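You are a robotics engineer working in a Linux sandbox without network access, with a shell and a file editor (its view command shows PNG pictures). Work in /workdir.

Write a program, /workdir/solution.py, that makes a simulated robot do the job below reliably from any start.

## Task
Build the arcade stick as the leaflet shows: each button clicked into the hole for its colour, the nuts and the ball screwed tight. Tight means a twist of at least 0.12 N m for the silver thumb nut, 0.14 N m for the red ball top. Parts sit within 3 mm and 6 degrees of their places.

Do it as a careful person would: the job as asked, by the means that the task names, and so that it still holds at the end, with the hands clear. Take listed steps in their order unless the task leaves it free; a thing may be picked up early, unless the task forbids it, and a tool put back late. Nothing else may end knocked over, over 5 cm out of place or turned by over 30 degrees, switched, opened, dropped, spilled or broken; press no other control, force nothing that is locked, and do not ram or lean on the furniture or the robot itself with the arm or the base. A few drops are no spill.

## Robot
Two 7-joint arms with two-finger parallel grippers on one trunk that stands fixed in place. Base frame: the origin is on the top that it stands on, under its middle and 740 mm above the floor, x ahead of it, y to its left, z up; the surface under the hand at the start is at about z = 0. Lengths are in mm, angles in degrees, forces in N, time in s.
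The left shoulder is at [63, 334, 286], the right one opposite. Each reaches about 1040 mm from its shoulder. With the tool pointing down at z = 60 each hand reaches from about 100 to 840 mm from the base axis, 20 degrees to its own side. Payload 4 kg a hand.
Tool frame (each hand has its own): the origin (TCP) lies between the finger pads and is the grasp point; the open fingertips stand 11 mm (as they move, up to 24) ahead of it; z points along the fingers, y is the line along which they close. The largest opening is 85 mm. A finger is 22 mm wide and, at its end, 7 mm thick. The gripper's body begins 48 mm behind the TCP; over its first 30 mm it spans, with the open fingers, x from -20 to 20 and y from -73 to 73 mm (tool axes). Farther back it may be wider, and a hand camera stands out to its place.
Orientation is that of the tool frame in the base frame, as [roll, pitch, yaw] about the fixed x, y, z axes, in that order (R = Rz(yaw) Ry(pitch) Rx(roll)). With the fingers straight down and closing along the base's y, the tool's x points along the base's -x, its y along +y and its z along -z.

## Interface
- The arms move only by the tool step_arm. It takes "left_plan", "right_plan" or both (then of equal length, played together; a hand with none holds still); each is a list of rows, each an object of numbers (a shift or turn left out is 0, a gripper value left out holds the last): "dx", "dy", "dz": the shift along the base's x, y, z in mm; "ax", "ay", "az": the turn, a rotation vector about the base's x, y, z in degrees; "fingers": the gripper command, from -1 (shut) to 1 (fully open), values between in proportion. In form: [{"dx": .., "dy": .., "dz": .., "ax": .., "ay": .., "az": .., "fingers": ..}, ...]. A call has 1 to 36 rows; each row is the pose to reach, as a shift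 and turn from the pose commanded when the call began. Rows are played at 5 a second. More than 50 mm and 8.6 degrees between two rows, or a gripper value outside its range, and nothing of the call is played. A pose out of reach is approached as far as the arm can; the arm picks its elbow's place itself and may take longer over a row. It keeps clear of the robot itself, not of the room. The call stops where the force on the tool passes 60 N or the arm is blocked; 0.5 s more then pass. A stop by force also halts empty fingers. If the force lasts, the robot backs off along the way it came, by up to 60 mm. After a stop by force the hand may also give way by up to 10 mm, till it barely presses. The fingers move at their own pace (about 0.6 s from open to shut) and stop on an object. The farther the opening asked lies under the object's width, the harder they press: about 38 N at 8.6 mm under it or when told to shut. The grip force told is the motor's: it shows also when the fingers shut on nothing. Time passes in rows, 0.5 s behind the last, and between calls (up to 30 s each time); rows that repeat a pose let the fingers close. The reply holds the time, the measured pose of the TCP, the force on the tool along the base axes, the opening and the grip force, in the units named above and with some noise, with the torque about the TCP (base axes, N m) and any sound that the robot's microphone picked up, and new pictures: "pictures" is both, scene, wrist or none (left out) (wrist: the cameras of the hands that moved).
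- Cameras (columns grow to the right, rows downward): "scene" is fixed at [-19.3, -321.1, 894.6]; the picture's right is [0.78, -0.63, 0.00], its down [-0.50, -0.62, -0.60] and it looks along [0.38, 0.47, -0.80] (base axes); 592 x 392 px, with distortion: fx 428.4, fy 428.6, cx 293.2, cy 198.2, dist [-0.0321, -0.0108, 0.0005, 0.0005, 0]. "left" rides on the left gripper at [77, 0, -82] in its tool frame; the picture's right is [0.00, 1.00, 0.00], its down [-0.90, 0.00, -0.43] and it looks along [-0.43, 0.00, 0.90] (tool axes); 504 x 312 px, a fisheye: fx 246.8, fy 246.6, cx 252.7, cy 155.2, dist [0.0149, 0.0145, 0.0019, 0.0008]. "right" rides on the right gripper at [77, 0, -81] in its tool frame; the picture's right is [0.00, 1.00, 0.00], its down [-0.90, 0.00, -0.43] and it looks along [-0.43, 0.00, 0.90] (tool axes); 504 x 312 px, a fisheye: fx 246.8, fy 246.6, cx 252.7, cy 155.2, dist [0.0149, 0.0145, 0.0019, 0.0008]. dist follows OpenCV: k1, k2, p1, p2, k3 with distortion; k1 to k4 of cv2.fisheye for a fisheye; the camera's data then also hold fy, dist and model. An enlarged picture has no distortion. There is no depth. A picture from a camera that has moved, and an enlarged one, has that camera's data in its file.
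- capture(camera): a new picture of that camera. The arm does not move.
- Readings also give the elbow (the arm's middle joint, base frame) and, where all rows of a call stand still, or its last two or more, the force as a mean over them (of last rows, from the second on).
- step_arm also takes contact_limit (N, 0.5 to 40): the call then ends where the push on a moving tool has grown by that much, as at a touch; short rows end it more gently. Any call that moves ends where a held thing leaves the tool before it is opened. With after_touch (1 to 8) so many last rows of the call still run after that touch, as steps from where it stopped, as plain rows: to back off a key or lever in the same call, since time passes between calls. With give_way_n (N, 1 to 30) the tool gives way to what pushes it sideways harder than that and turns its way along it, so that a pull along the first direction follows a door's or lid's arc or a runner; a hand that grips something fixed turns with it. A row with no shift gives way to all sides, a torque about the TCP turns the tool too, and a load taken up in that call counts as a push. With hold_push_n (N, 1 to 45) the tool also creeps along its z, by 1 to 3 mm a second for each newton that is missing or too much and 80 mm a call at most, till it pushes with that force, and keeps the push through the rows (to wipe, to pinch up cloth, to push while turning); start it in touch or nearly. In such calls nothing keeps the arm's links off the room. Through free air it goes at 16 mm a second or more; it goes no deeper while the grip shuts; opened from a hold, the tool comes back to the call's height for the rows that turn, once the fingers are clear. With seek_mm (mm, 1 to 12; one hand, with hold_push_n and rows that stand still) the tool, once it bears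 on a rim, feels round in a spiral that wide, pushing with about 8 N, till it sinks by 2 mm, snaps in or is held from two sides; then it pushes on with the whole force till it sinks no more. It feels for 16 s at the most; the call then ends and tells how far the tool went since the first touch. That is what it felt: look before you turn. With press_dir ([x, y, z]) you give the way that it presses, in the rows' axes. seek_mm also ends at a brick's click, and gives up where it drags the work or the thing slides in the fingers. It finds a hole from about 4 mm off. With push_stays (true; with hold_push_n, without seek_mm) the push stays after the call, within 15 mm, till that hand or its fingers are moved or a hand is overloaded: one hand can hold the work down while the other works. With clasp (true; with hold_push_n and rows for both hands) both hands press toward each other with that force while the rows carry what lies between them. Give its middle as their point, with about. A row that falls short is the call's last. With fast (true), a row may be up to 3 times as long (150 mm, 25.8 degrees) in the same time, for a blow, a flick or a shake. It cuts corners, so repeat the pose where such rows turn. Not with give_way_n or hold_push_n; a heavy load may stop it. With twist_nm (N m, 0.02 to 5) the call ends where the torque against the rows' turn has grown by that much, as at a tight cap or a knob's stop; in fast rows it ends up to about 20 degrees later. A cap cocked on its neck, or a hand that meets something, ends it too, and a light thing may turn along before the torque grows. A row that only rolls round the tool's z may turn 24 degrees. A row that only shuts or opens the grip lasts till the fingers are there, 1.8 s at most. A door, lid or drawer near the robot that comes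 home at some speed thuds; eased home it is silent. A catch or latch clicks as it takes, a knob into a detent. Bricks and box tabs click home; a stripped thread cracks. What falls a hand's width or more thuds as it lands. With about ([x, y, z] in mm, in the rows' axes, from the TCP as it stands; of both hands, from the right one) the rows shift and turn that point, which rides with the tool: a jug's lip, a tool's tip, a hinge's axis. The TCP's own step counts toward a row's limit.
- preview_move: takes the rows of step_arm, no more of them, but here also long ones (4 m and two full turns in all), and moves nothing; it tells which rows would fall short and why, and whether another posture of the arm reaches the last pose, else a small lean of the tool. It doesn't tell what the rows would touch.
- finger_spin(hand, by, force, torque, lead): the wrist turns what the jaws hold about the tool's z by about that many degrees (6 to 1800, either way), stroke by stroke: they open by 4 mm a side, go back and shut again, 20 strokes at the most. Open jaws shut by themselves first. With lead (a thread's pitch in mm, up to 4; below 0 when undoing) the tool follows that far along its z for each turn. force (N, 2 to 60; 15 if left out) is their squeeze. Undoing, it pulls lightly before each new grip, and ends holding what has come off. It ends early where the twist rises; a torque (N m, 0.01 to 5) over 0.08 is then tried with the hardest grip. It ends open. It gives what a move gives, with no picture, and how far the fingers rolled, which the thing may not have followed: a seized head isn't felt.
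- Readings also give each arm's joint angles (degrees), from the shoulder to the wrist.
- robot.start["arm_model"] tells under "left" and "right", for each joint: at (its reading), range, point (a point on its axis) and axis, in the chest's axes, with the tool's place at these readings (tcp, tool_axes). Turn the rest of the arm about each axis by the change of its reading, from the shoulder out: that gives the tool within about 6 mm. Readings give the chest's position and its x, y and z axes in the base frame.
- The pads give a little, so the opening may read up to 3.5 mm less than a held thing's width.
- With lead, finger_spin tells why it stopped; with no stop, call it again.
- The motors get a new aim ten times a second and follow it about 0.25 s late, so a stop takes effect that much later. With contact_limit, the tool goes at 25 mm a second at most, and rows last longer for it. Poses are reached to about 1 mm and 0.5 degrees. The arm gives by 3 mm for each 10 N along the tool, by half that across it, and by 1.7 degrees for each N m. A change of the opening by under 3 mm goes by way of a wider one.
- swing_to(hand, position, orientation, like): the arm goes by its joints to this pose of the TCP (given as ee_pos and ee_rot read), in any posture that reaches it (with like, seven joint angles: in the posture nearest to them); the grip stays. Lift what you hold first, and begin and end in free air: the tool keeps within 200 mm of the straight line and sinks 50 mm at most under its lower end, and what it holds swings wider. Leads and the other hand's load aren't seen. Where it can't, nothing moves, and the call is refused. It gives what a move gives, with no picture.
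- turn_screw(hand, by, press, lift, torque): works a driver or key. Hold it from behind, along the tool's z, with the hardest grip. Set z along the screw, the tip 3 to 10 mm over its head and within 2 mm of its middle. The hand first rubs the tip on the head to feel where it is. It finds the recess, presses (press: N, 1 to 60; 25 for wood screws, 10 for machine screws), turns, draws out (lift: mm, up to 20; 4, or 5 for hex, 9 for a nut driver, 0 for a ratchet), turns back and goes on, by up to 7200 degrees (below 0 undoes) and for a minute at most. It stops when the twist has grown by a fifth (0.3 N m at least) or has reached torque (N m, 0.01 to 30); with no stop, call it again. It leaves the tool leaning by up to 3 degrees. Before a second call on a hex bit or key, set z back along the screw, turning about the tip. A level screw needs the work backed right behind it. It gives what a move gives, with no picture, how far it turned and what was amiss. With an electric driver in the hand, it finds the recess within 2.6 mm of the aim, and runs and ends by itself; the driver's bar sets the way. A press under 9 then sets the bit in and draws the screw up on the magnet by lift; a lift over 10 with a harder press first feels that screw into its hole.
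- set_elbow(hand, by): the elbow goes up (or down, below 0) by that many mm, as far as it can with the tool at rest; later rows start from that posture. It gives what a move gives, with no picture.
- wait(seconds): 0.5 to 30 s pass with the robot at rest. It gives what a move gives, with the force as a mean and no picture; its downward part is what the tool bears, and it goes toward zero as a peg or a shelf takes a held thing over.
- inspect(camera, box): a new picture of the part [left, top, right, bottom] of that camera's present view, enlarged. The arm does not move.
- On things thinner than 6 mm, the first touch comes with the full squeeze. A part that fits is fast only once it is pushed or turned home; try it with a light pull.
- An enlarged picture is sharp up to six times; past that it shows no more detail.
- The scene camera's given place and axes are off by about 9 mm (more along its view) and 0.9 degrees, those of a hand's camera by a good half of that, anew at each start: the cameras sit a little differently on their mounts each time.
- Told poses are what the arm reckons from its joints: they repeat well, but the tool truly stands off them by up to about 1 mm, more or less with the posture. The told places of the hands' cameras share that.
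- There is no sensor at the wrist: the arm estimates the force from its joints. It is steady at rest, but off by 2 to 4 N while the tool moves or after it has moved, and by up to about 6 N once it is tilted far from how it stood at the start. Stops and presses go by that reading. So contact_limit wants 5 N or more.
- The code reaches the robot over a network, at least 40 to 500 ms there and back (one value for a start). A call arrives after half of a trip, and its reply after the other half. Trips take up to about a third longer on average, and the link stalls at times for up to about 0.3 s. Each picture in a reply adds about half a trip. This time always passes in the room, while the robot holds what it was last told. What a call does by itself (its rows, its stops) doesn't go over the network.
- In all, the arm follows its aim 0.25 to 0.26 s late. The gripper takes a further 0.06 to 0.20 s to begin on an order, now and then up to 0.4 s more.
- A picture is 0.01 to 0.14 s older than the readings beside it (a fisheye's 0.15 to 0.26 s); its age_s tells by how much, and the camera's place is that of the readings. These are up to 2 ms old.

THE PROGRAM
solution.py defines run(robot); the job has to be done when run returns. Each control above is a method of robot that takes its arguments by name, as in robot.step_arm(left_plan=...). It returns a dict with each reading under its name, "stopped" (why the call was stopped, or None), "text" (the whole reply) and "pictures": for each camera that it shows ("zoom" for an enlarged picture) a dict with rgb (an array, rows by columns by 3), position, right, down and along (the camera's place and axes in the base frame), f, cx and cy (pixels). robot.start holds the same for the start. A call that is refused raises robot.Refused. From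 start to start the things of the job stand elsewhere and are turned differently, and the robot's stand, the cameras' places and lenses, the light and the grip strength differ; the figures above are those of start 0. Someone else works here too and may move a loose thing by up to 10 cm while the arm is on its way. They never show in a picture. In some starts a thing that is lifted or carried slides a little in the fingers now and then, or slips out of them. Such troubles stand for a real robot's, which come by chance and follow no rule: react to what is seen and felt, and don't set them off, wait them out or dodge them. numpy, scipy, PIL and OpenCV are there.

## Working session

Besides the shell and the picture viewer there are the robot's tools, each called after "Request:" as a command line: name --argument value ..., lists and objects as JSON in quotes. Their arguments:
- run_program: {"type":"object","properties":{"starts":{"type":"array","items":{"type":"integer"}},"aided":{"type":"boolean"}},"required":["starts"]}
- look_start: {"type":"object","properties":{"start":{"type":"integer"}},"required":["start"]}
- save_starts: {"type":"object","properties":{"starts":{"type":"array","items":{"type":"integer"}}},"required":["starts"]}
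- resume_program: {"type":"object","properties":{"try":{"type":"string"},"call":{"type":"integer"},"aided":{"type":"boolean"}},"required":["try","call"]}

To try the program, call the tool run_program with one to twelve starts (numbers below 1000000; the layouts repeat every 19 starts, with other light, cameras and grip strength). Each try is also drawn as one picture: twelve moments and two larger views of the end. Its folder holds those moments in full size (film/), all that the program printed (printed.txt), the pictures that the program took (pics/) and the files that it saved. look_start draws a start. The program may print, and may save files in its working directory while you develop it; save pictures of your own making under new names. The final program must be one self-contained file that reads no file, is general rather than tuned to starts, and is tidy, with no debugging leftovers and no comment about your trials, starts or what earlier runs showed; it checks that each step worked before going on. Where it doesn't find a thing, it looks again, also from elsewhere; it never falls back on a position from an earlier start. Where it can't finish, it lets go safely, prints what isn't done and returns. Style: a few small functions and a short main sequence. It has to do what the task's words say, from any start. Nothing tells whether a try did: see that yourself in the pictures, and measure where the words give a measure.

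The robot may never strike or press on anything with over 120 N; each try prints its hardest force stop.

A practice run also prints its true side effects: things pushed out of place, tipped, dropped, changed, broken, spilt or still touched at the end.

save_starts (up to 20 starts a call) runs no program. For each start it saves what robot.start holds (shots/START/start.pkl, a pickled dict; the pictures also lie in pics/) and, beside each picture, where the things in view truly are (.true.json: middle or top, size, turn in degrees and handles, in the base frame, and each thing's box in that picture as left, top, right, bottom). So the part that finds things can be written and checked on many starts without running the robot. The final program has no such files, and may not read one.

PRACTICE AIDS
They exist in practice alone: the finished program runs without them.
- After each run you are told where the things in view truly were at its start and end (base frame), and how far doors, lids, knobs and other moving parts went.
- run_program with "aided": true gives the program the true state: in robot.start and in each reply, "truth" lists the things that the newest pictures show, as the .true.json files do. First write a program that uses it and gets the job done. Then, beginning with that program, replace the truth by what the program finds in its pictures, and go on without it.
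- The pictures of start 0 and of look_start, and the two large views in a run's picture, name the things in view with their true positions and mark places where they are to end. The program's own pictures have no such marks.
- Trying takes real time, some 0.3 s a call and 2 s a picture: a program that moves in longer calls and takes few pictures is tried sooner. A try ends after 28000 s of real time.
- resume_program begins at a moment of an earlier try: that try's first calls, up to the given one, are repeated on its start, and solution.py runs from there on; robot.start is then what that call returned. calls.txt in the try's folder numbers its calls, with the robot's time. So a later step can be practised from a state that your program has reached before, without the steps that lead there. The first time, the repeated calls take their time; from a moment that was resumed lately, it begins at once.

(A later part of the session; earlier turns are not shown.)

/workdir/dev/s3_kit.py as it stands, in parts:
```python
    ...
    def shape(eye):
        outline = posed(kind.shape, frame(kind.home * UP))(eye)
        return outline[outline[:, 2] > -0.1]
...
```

```bash
cd /workdir; ls runs/031_start201; ls runs/031_start201/pics | wc -l; ls runs/031_start201/pics | tail -130 | grep png | tr '\n' ' '; echo; grep -n "" runs/031_start201/calls.txt | sed -n '900,1000p' | cut -c1-200; cat tmp/ends.py
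```

```text
calls.txt
film
film.png
pics
printed.txt
solution.py
500
727_zoom.png 736_zoom.png 737_zoom.png 748_zoom.png 749_zoom.png 753_zoom.png 761_zoom.png 762_zoom.png 773_zoom.png 774_zoom.png 779_zoom.png 787_zoom.png 788_zoom.png 799_zoom.png 800_zoom.png 805_zoom.png 814_zoom.png 815_zoom.png 826_zoom.png 827_zoom.png 831_zoom.png 839_zoom.png 840_zoom.png 852_zoom.png 853_zoom.png 858_zoom.png 867_zoom.png 868_zoom.png 879_zoom.png 880_zoom.png 882_zoom.png 884_zoom.png 888_zoom.png 896_zoom.png 897_zoom.png 904_zoom.png 905_zoom.png 908_zoom.png 911_zoom.png 916_zoom.png 925_zoom.png 926_zoom.png 935_zoom.png 936_zoom.png 939_zoom.png 942_zoom.png 946_zoom.png 955_zoom.png 956_zoom.png 963_zoom.png 964_zoom.png 968_zoom.png 969_zoom.png 970_zoom.png 972_zoom.png 974_zoom.png 976_zoom.png 980_zoom.png 982_zoom.png 985_zoom.png 987_zoom.png 989_zoom.png 991_zoom.png 996_zoom.png 998_zoom.png 
900:900 2346.9 s step_arm
901:901 2347.8 s swing_to
902:902 2347.9 s preview_move
903:903 2347.9 s inspect
904:904 2348.1 s inspect
905:905 2348.2 s inspect
906:906 2349.8 s swing_to
907:907 2349.9 s inspect
908:908 2352.3 s swing_to
909:909 2352.4 s inspect
910:910 2355.0 s swing_to
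911:911 2355.1 s inspect
912:912 2357.9 s swing_to
913:913 2360.6 s swing_to
914:914 2370.9 s swing_to
915:915 2370.9 s inspect
916:916 2373.4 s swing_to
917:917 2373.5 s inspect
918:918 2379.2 s swing_to
919:919 2379.2 s inspect
920:920 2381.1 s swing_to
921:921 2381.1 s inspect
922:922 2385.8 s swing_to
923:923 2385.9 s inspect
924:924 2388.3 s swing_to
925:925 2388.3 s inspect
926:926 2391.5 s swing_to
927:927 2394.4 s swing_to
928:928 2397.2 s swing_to
929:929 2404.5 s swing_to
930:930 2404.6 s inspect
931:931 2406.6 s swing_to
932:932 2406.6 s inspect
933:933 2412.4 s swing_to
934:934 2412.5 s inspect
935:935 2414.9 s swing_to
936:936 2415.0 s inspect
937:937 2417.1 s swing_to
938:938 2417.2 s inspect
939:939 2419.4 s swing_to
940:940 2419.5 s inspect
941:941 2423.1 s step_arm
942:942 2426.0 s swing_to
943:943 2426.1 s preview_move
944:944 2426.2 s inspect
945:945 2426.3 s inspect
946:946 2426.4 s inspect
947:947 2429.4 s swing_to
948:948 2435.9 s swing_to
949:949 2436.0 s inspect
950:950 2437.9 s swing_to
951:951 2438.0 s inspect
952:952 2443.8 s swing_to
953:953 2443.8 s inspect
954:954 2446.0 s swing_to
955:955 2446.0 s inspect
956:956 2448.3 s swing_to
957:957 2448.3 s inspect
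958:958 2450.4 s swing_to
959:959 2450.5 s inspect
960:960 2452.2 s swing_to
961:961 2455.1 s swing_to
962:962 2458.0 s swing_to
963:963 2467.3 s swing_to
964:964 2467.3 s inspect
965:965 2469.5 s swing_to
966:966 2469.6 s inspect
967:967 2475.2 s swing_to
968:968 2475.3 s inspect
969:969 2477.1 s swing_to
970:970 2477.2 s inspect
971:971 2481.7 s swing_to
972:972 2481.8 s inspect
973:973 2484.1 s swing_to
974:974 2484.2 s inspect
975:975 2487.5 s step_arm
976:976 2490.7 s swing_to
977:977 2492.4 s swing_to
978:978 2492.5 s preview_move
979:979 2492.5 s inspect
980:980 2492.6 s inspect
981:981 2492.8 s inspect
982:982 2496.3 s swing_to
983:983 2506.6 s swing_to
984:984 2506.7 s inspect
985:985 2509.0 s swing_to
986:986 2509.0 s inspect
987:987 2514.7 s swing_to
988:988 2514.8 s inspect
989:989 2516.6 s swing_to
990:990 2516.6 s inspect
991:991 2521.2 s swing_to
992:992 2521.3 s inspect
993:993 2523.6 s swing_to
994:994 2523.6 s inspect
995:995 2526.6 s swing_to
996:996 2528.9 s swing_to
997:997 2531.9 s swing_to
998:998 2534.9 s swing_to
999:999 2541.4 s swing_to
1000:1000 2541.5 s inspect
import sys,glob,cv2,numpy as np
ims=[]
for d in sorted(glob.glob('/workdir/runs/%s_*'%sys.argv[1])):
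    f=sorted(glob.glob(d+'/pics/*_zoom.png'),key=lambda s:int(s.split('/')[-1].split('_')[0]))
    im=cv2.resize(cv2.imread(f[-2]),(400,400),interpolation=cv2.INTER_AREA)
    cv2.putText(im,d.split('start')[-1],(5,22),0,0.8,(0,255,255),2); ims.append(im)
while len(ims)%4: ims.append(np.zeros_like(ims[0]))
cv2.imwrite('/workdir/tmp/a.png',np.vstack([np.hstack(ims[k:k+4]) for k in range(0,len(ims),4)]))
```

View /workdir/runs/031_start201/film.png

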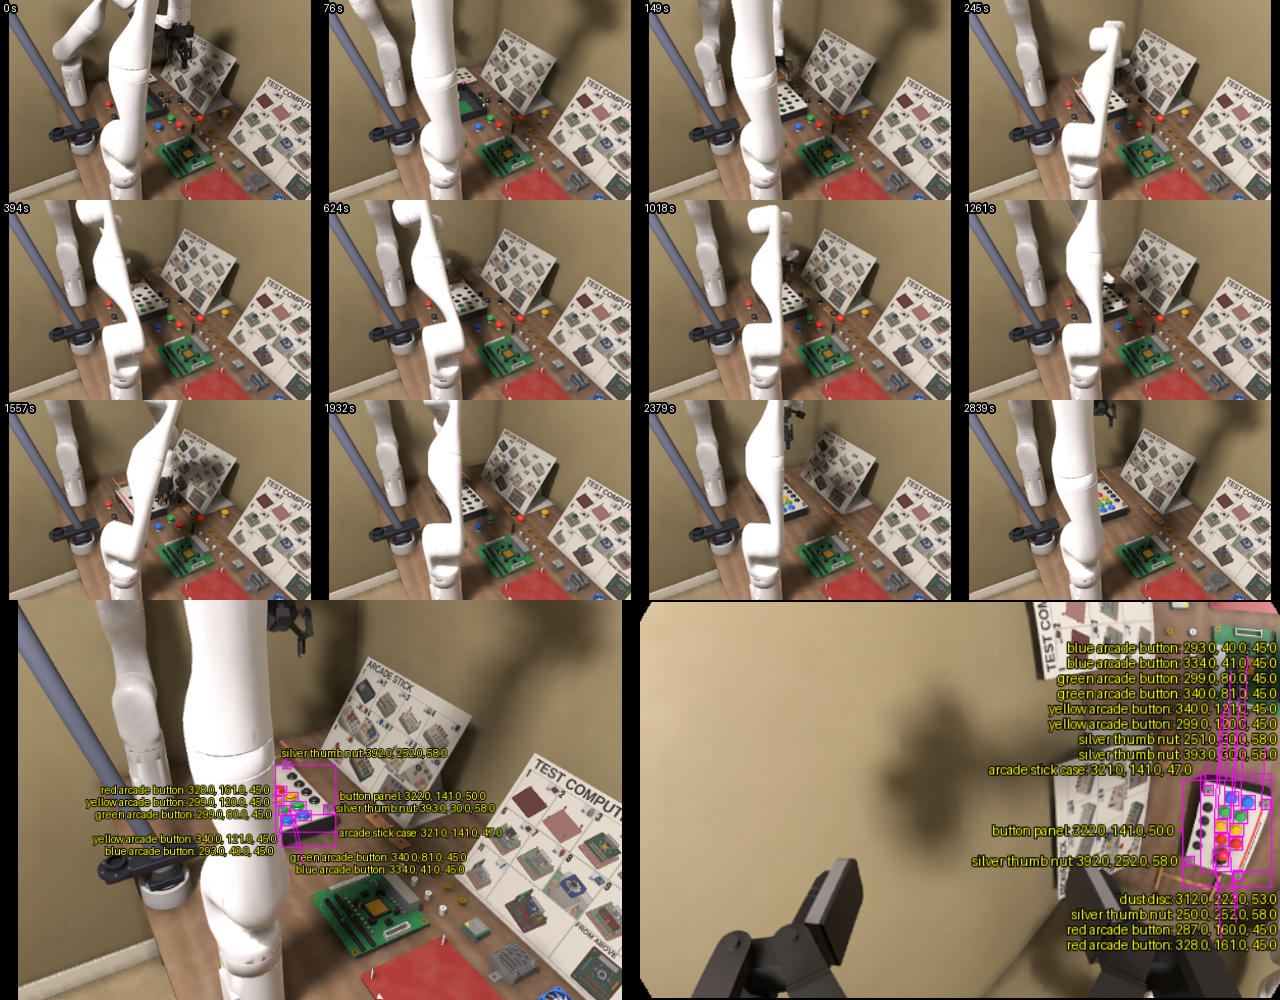

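```bash
cd /workdir; sed -n '860,906p' runs/031_start201/calls.txt | tr '\n' ';'; echo; ls runs/031_start201/pics | grep png | sort -n | tail -150 | tr '\n' ' '; ls runs/031_start201/film
```

```text
860 2264.1 s inspect;861 2264.3 s inspect;862 2266.9 s step_arm;863 2269.3 s step_arm;864 2270.4 s step_arm;865 2289.8 s step_arm;866 2290.8 s step_arm;867 2291.9 s step_arm;868 2293.1 s step_arm;869 2294.3 s step_arm;870 2294.3 s inspect;871 2294.4 s inspect;872 2297.3 s swing_to;873 2302.2 s swing_to;874 2302.3 s inspect;875 2309.7 s swing_to;876 2310.9 s swing_to;877 2311.0 s inspect;878 2312.1 s swing_to;879 2312.1 s preview_move;880 2316.6 s step_arm;881 2316.7 s inspect;882 2318.0 s step_arm;883 2320.3 s step_arm;884 2322.0 s step_arm;885 2323.2 s step_arm;886 2324.8 s step_arm;887 2326.7 s swing_to;888 2337.1 s swing_to;889 2337.2 s preview_move;890 2337.3 s inspect;891 2337.4 s inspect;892 2339.7 s step_arm;893 2341.7 s step_arm;894 2342.6 s step_arm;895 2343.8 s step_arm;896 2344.8 s step_arm;897 2345.9 s step_arm;898 2346.0 s inspect;899 2346.1 s inspect;900 2346.9 s step_arm;901 2347.8 s swing_to;902 2347.9 s preview_move;903 2347.9 s inspect;904 2348.1 s inspect;905 2348.2 s inspect;906 2349.8 s swing_to;
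774_zoom.png 779_zoom.png 787_zoom.png 788_zoom.png 799_zoom.png 800_zoom.png 805_zoom.png 814_zoom.png 815_zoom.png 826_zoom.png 827_zoom.png 831_zoom.png 839_zoom.png 840_zoom.png 852_zoom.png 853_zoom.png 858_zoom.png 867_zoom.png 868_zoom.png 879_zoom.png 880_zoom.png 882_zoom.png 884_zoom.png 888_zoom.png 896_zoom.png 897_zoom.png 904_zoom.png 905_zoom.png 908_zoom.png 911_zoom.png 916_zoom.png 925_zoom.png 926_zoom.png 935_zoom.png 936_zoom.png 939_zoom.png 942_zoom.png 946_zoom.png 955_zoom.png 956_zoom.png 963_zoom.png 964_zoom.png 968_zoom.png 969_zoom.png 970_zoom.png 972_zoom.png 974_zoom.png 976_zoom.png 980_zoom.png 982_zoom.png 985_zoom.png 987_zoom.png 989_zoom.png 991_zoom.png 996_zoom.png 998_zoom.png 1000_zoom.png 1002_zoom.png 1004_zoom.png 1006_zoom.png 1010_zoom.png 1011_zoom.png 1012_zoom.png 1015_zoom.png 1017_zoom.png 1019_zoom.png 1021_zoom.png 1023_zoom.png 1025_zoom.png 1030_zoom.png 1032_zoom.png 1034_zoom.png 1036_zoom.png 1038_zoom.png 1040_zoom.png 1045_zoom.png 1046_zoom.png 1047_zoom.png 1051_zoom.png 1053_zoom.png 1055_zoom.png 1057_zoom.png 1059_zoom.png 1061_zoom.png 1067_zoom.png 1069_zoom.png 1071_zoom.png 1073_zoom.png 1075_zoom.png 1077_zoom.png 1081_zoom.png 1082_zoom.png 1083_zoom.png 1086_zoom.png 1088_zoom.png 1090_zoom.png 1092_zoom.png 1094_zoom.png 1096_zoom.png 1101_zoom.png 1103_zoom.png 1105_zoom.png 1107_zoom.png 1109_zoom.png 1111_zoom.png 1116_zoom.png 1117_zoom.png 1118_zoom.png 1122_zoom.png 1124_zoom.png 1126_zoom.png 1128_zoom.png 1130_zoom.png 1132_zoom.png 1138_zoom.png 1140_zoom.png 1142_zoom.png 1144_zoom.png 1146_zoom.png 1148_zoom.png 1152_zoom.png 1153_zoom.png 1154_zoom.png 1157_zoom.png 1159_zoom.png 1161_zoom.png 1163_zoom.png 1165_zoom.png 1167_zoom.png 1172_zoom.png 1174_zoom.png 1176_zoom.png 1178_zoom.png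 1180_zoom.png 1182_zoom.png 1187_zoom.png 1188_zoom.png 1189_zoom.png 1193_zoom.png 1195_zoom.png 1197_zoom.png 1199_zoom.png 1201_zoom.png 1203_zoom.png 1208_zoom.png 1210_zoom.png 1212_zoom.png 1214_zoom.png 1216_zoom.png 1218_zoom.png 00_0s.png
01_76s.png
02_149s.png
03_245s.png
04_394s.png
05_624s.png
06_1018s.png
07_1261s.png
08_1557s.png
09_1932s.png
10_2379s.png
11_2839s.png
```

```bash
cd /workdir; cat > tmp/pm.py <<'E'
import sys,cv2,numpy as np
d='/workdir/runs/%s/pics/'%sys.argv[1]
ims=[]
for n in sys.argv[2:]:
    im=cv2.imread(d+'%03d_zoom.png'%int(n)); im=cv2.resize(im,(400,400),interpolation=cv2.INTER_AREA)
    cv2.putText(im,n,(5,22),0,0.8,(0,255,255),2); ims.append(im)
while len(ims)%4: ims.append(np.zeros_like(ims[0]))
cv2.imwrite('/workdir/tmp/a.png',np.vstack([np.hstack(ims[k:k+4]) for k in range(0,len(ims),4)]))
E
python3 tmp/pm.py 031_start201 935 936 939 942 946 955 956 963 964 968 969 970 972 974 976 980
```

```text
(no output)
```

View /workdir/tmp/a.png

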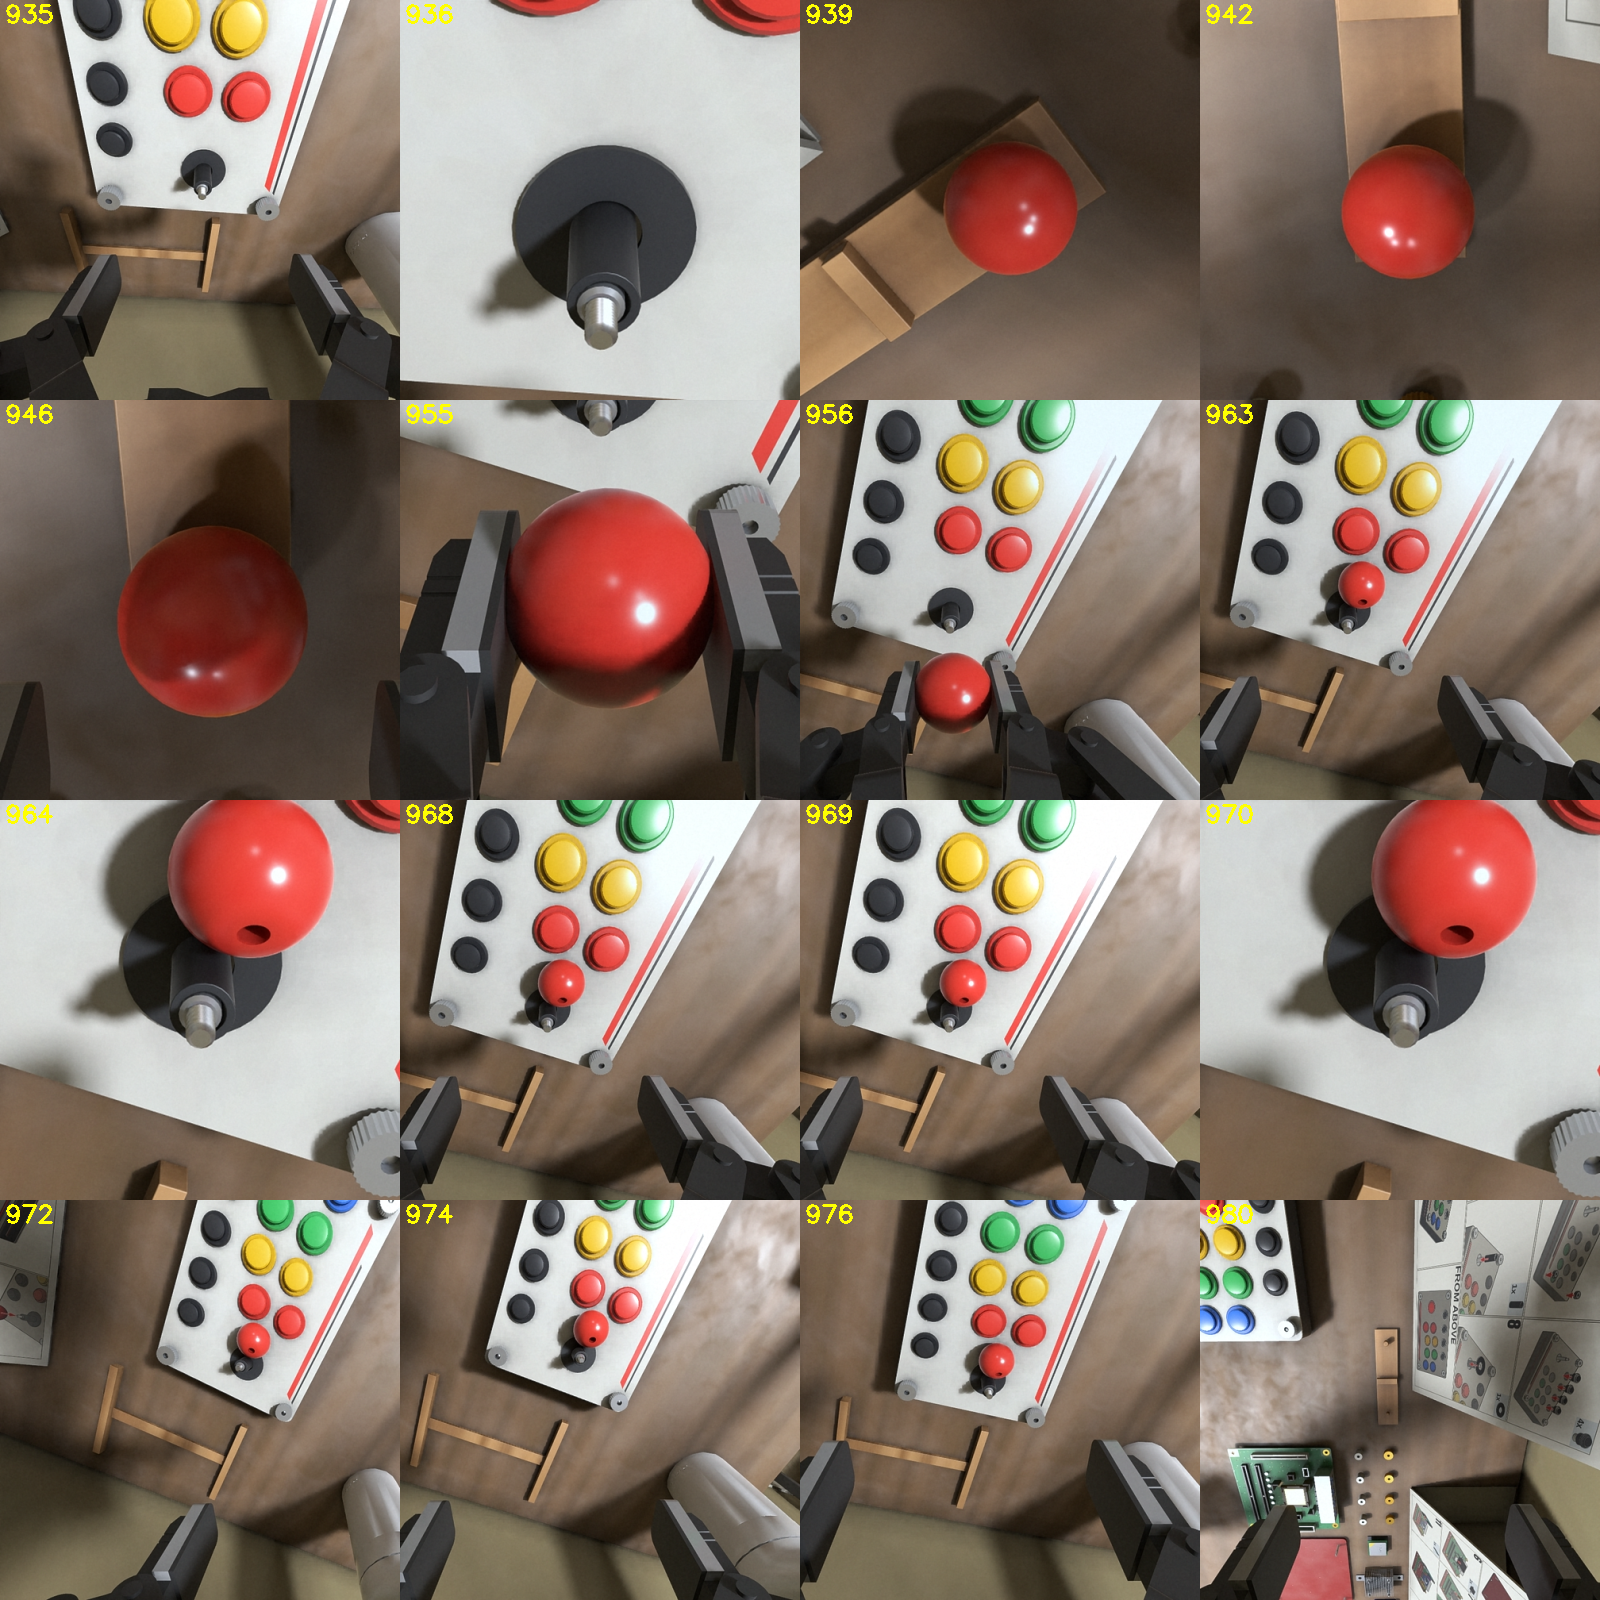

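```bash
cd /workdir; cp solution.py tmp/final_031.py; cat > solution.py <<'E'
import cv2, numpy as np
def run(robot):
    print(robot.start["text"])
    r = robot.wait(seconds=1); print(r["text"])
    for cam in ("left", "right"):
        robot.capture(camera=cam)
        robot.inspect(camera=cam, box=[190, 150, 320, 280])
    robot.capture(camera="scene")
E
cat > tmp/ballpics.py <<'E'
import sys,glob,cv2,json,numpy as np
ims=[]
for d in sorted(glob.glob('/workdir/runs/%s_*'%sys.argv[1])):
    f=sorted(glob.glob(d+'/pics/*_zoom.png'),key=lambda s:int(s.split('/')[-1].split('_')[0]))
    pick=[x for x in f if x.endswith('/955_zoom.png')] if d.endswith('201') else [f[-7]]
    im=cv2.resize(cv2.imread(pick[0]),(400,400),interpolation=cv2.INTER_AREA)
    cv2.putText(im,d.split('start')[-1],(5,22),0,0.8,(0,255,255),2); ims.append(im)
while len(ims)%4: ims.append(np.zeros_like(ims[0]))
cv2.imwrite('/workdir/tmp/a.png',np.vstack([np.hstack(ims[k:k+4]) for k in range(0,len(ims),4)]))
E
python3 tmp/ballpics.py 031; cp tmp/a.png tmp/b.png; python3 tmp/ends.py 031
```

```text
(no output)
```

View /workdir/tmp/b.png

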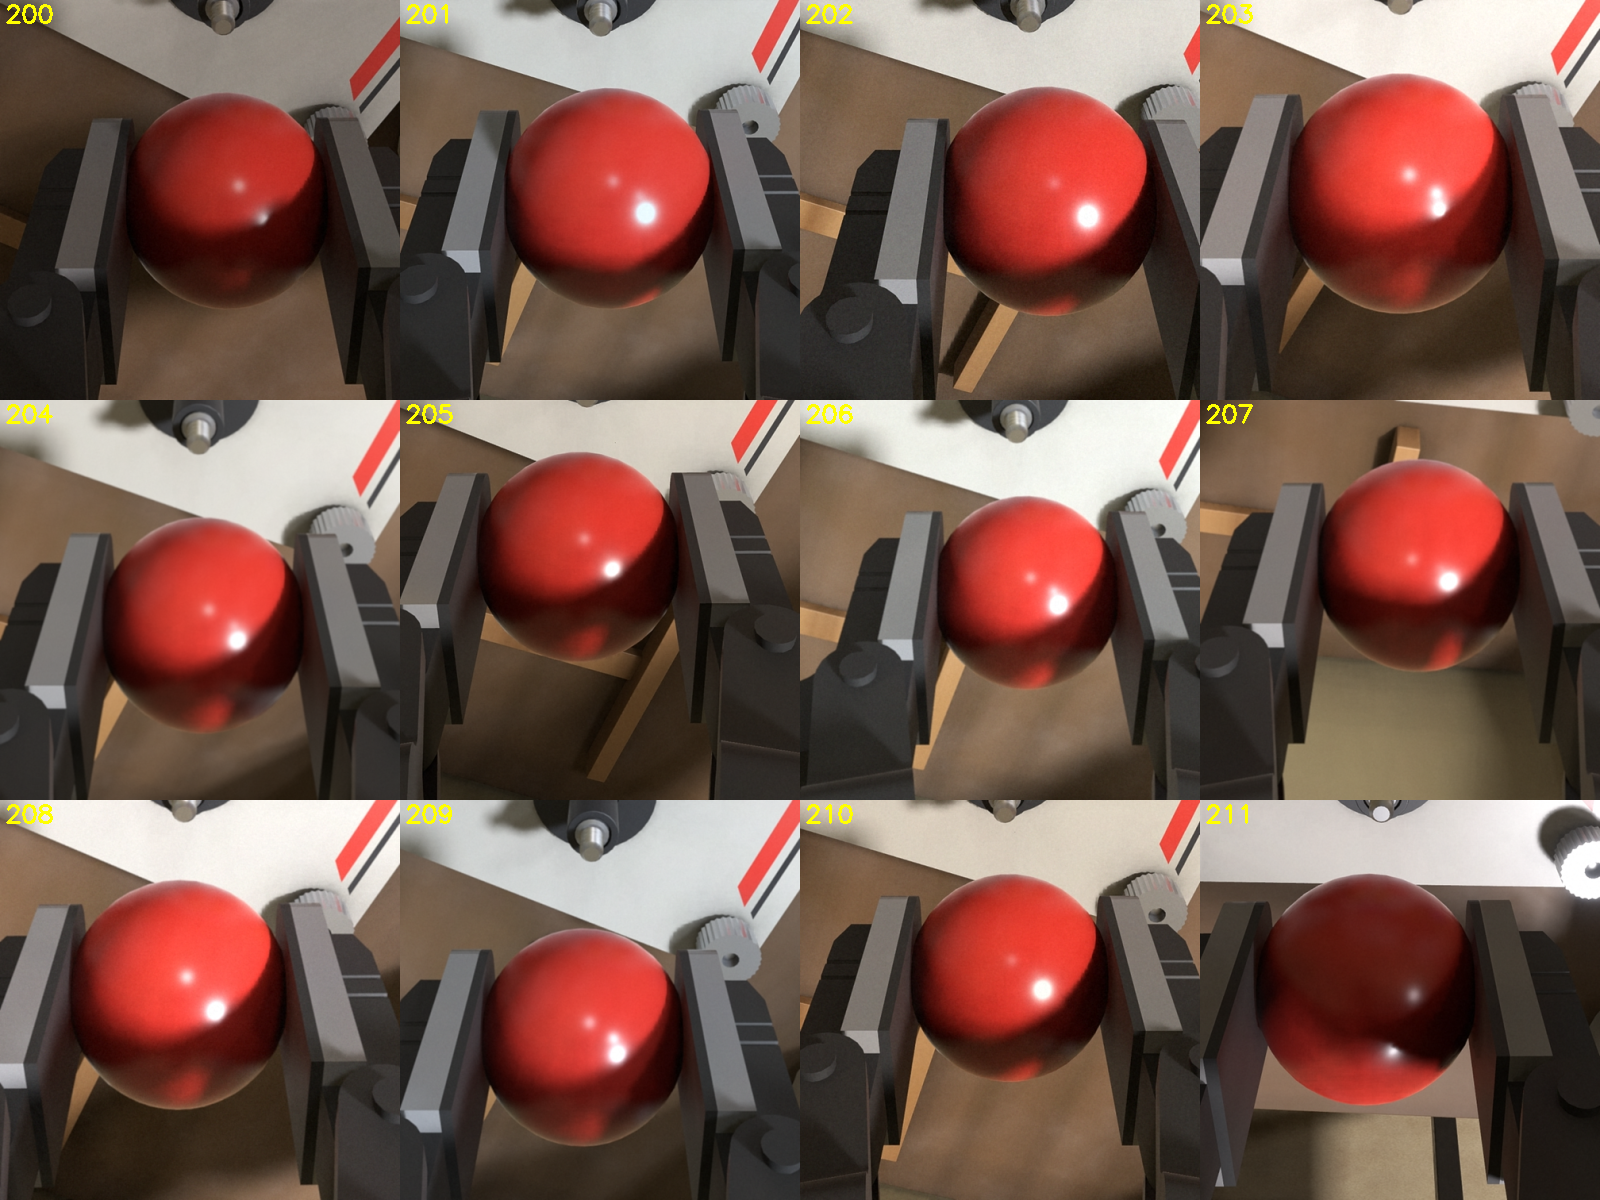

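View /workdir/tmp/a.png

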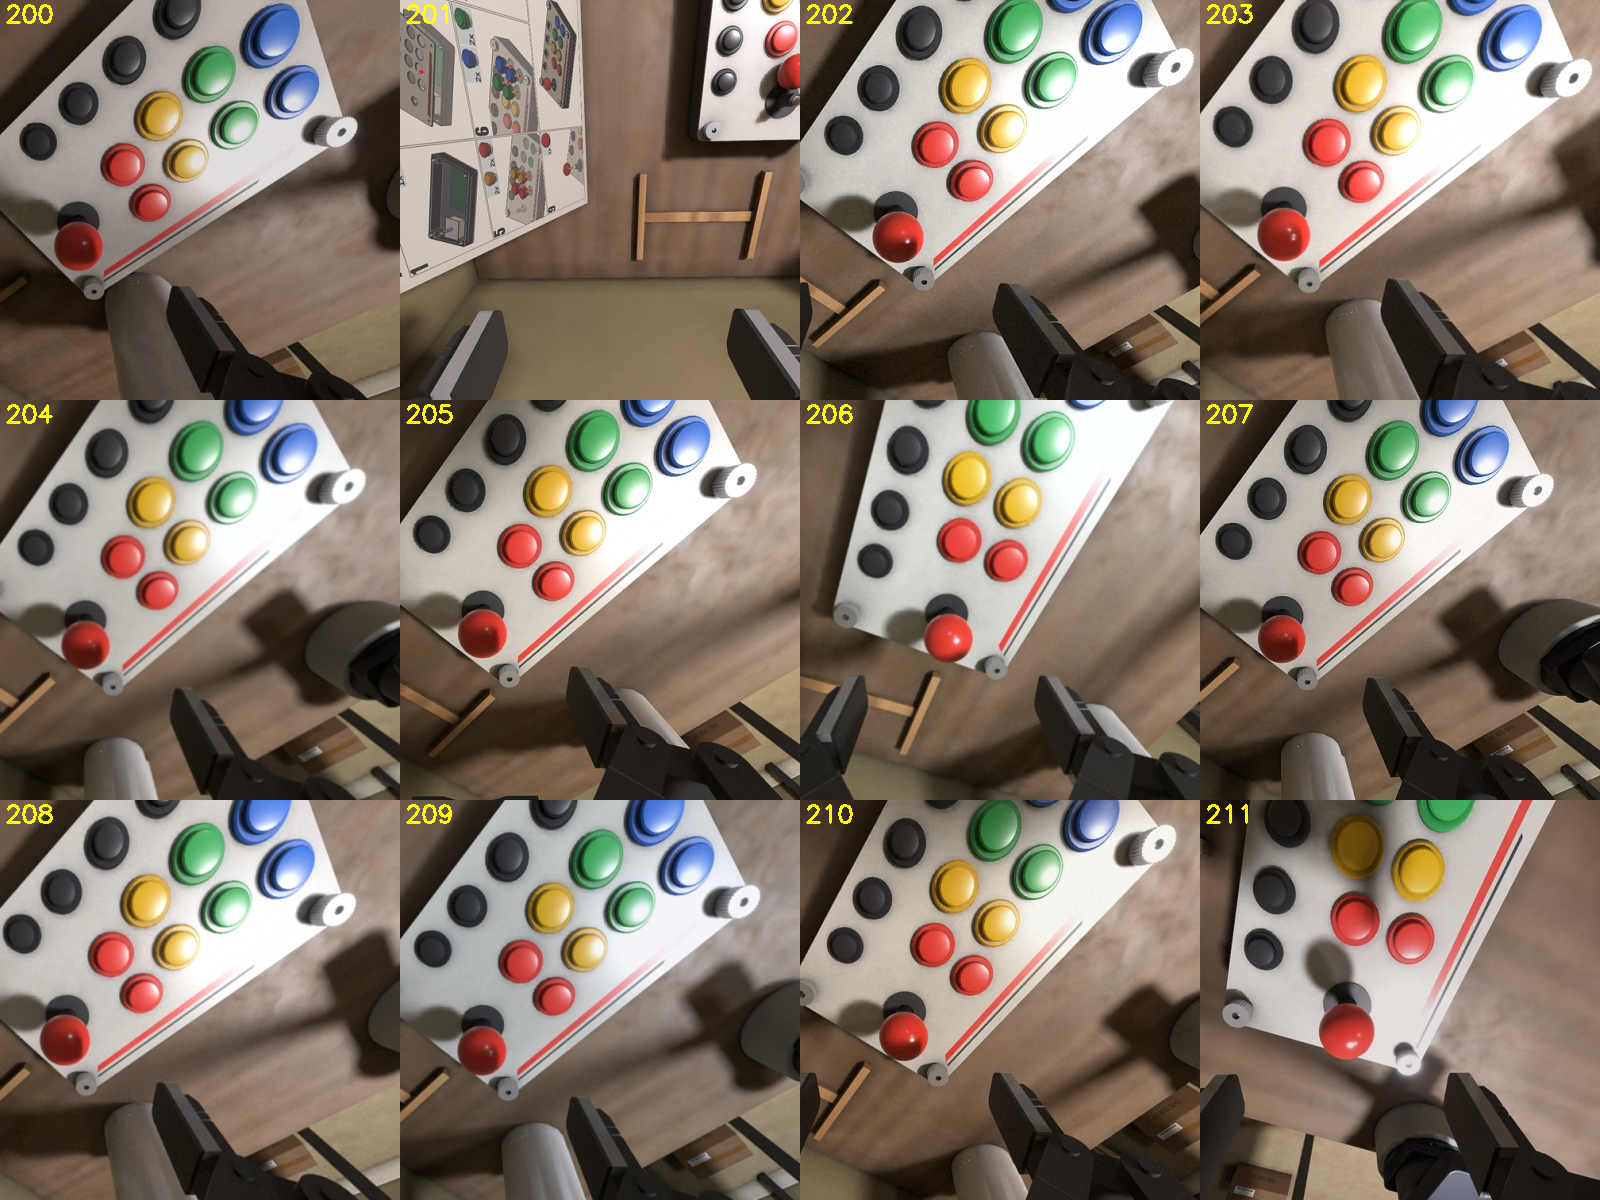

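Request:
resume_program --try "031_start201" --call 893

```text
start 201: the program ran to its end; ended at 2309 s after 6 calls; force stops 0; side effects: stick ball is still touched; picture: runs/032_start201/film.png
truly, at the start (base frame, mm): arcade stick case middle [322.0, 144.0, 47.0], turned -90.0 degrees; button panel middle [377.0, 384.0, 16.0], turned 0.0 degrees; lever sleeve middle [444.0, -138.0, 21.0], turned -90.0 degrees; dust disc middle [512.0, -46.0, 15.0], turned -90.0 degrees; silver thumb nut middle [463.0, 259.0, 7.0], turned 20.0 degrees; silver thumb nut middle [508.0, 186.0, 7.0], turned 19.0 degrees; silver thumb nut middle [584.0, -147.0, 7.0], turned 170.0 degrees; silver thumb nut middle [500.0, 139.0, 7.0], turned 111.0 degrees; red arcade button middle [405.0, -90.0, 17.0], turned 40.0 degrees; red arcade button middle [180.0, 203.0, 17.0], turned -76.0 degrees; yellow arcade button middle [105.0, 32.0, 17.0], turned 62.0 degrees; yellow arcade button middle [639.0, -116.0, 17.0], turned 122.0 degrees; green arcade button middle [394.0, -32.0, 17.0], turned -86.0 degrees; green arcade button middle [210.0, -113.0, 17.0], turned -156.0 degrees; blue arcade button middle [318.0, -56.0, 17.0], turned 98.0 degrees; blue arcade button middle [149.0, -72.0, 17.0], turned 105.0 degrees
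truly, at the end (base frame, mm): arcade stick case middle [321.0, 141.0, 47.0], turned -90.0 degrees; button panel middle [322.0, 141.0, 50.0], turned -90.0 degrees; lever sleeve middle [313.0, 222.0, 61.0], turned 9.0 degrees; dust disc middle [313.0, 222.0, 53.0], turned -40.0 degrees; silver thumb nut middle [392.0, 253.0, 58.0], turned -3.0 degrees; silver thumb nut middle [250.0, 252.0, 58.0], turned 148.0 degrees; silver thumb nut middle [393.0, 31.0, 58.0], turned -131.0 degrees; silver thumb nut middle [251.0, 30.0, 58.0], turned -22.0 degrees; red arcade button middle [287.0, 161.0, 45.0], turned 71.0 degrees; red arcade button middle [328.0, 161.0, 45.0], turned -92.0 degrees; yellow arcade button middle [299.0, 121.0, 45.0], turned 43.0 degrees; yellow arcade button middle [340.0, 121.0, 45.0], turned 161.0 degrees; green arcade button middle [340.0, 81.0, 45.0], turned 63.0 degrees; green arcade button middle [299.0, 81.0, 45.0], turned 165.0 degrees; blue arcade button middle [335.0, 41.0, 45.0], turned 134.0 degrees; blue arcade button middle [294.0, 41.0, 45.0], turned 107.0 degrees
time: 2307.3
left_ee_pos: [475.8, 271.8, 720.5]
left_ee_rot: [-134.9, 0.5, -98.4]
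left_force: [-1.5, 1.5, 0.6]
left_torque: [-0.06, 0.21, -0.03]
left_gripper_width: 85.0
left_grip_force: 0.1
left_joint angles: [18.0, -1.8, 9.3, 44.1, 0.8, 92.6, 90.4]
left_elbow: [50.0, 338.9, 705.9]
right_ee_pos: [312.5, 219.6, 116.5]
right_ee_rot: [-180.0, -0.1, -69.4]
right_force: [-0.2, 2.7, -0.1]
right_torque: [-0.48, -0.01, 0.06]
right_gripper_width: 34.3
right_grip_force: 22.7
right_joint angles: [65.8, 49.5, 1.2, 65.5, -1.0, 65.1, -133.9]
right_elbow: [196.0, -39.9, 558.8]
right joints allow a turn about the tool's z of: [70.0, -340.0]
chest position: [-0.2, -0.1, 285.8]
chest axes: [[1.0, 0.0, 0.0], [0.0, 1.0, 0.0], [0.0, 0.0, 1.0]]
time: 2308.9
left_ee_pos: [475.8, 271.8, 720.5]
left_ee_rot: [-134.9, 0.5, -98.4]
left_force: [-1.2, 1.2, -0.1]
left_mean force: [-1.51, 1.41, 0.17]
left_torque: [-0.03, 0.18, -0.03]
left_gripper_width: 85.0
left_grip_force: 0.1
left_joint angles: [18.0, -1.8, 9.3, 44.1, 0.8, 92.6, 90.4]
left_elbow: [50.0, 338.9, 705.9]
right_ee_pos: [312.5, 219.7, 116.8]
right_ee_rot: [-180.0, 0.0, -69.4]
right_force: [-0.5, 1.0, -0.7]
right_mean force: [-0.6, 1.45, -0.24]
right_torque: [-0.15, -0.05, 0.08]
right_gripper_width: 34.3
right_grip_force: 23.2
right_joint angles: [65.8, 49.5, 1.2, 65.5, -1.0, 65.1, -133.9]
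right_elbow: [196.0, -39.9, 558.8]
chest position: [-0.2, -0.1, 285.8]
chest axes: [[1.0, 0.0, 0.0], [0.0, 1.0, 0.0], [0.0, 0.0, 1.0]]
```

```bash
cd /workdir; cp tmp/final_031.py solution.py; ls runs/032_start201 runs/032_start201/pics runs/032_start201/film; cat runs/032_start201/calls.txt | tail -8; python3 - <<'E'
import glob,cv2,numpy as np
f=sorted(glob.glob('/workdir/runs/032_start201/pics/*.png'))
print(f[-8:])
ims=[cv2.imread(x) for x in f[-8:]]
ims=[cv2.resize(i,(int(i.shape[1]*480/i.shape[0]),480)) for i in ims if i is not None]
W=1600
rows=[];cur=[]
for i in ims:
    if sum(c.shape[1] for c in cur)+i.shape[1]>W: rows.append(cur);cur=[]
    cur.append(i)
rows.append(cur)
cv2.imwrite('/workdir/tmp/a.png',np.vstack([np.pad(np.hstack(r),((0,0),(0,W-sum(c.shape[1] for c in r)),(0,0))) for r in rows]))
E
```

```text
runs/032_start201:
calls.txt
film
film.png
pics
printed.txt
solution.py

runs/032_start201/film:
00_0s.png
01_76s.png
02_149s.png
03_219s.png
04_348s.png
05_556s.png
06_859s.png
07_1122s.png
08_1386s.png
09_1624s.png
10_2004s.png
11_2309s.png

runs/032_start201/pics:
960_left.json
960_left.png
961_zoom.json
961_zoom.png
962_right.json
962_right.png
963_zoom.json
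963_zoom.png
964_scene.json
964_scene.png
892 2305.6 s step_arm
893 2307.3 s step_arm
894 2308.9 s wait
895 2309.0 s capture
896 2309.1 s inspect
897 2309.2 s capture
898 2309.3 s inspect
899 2309.4 s capture
['/workdir/runs/032_start201/pics/960_left.png', '/workdir/runs/032_start201/pics/961_zoom.png', '/workdir/runs/032_start201/pics/962_right.png', '/workdir/runs/032_start201/pics/963_zoom.png', '/workdir/runs/032_start201/pics/964_scene.png']
```

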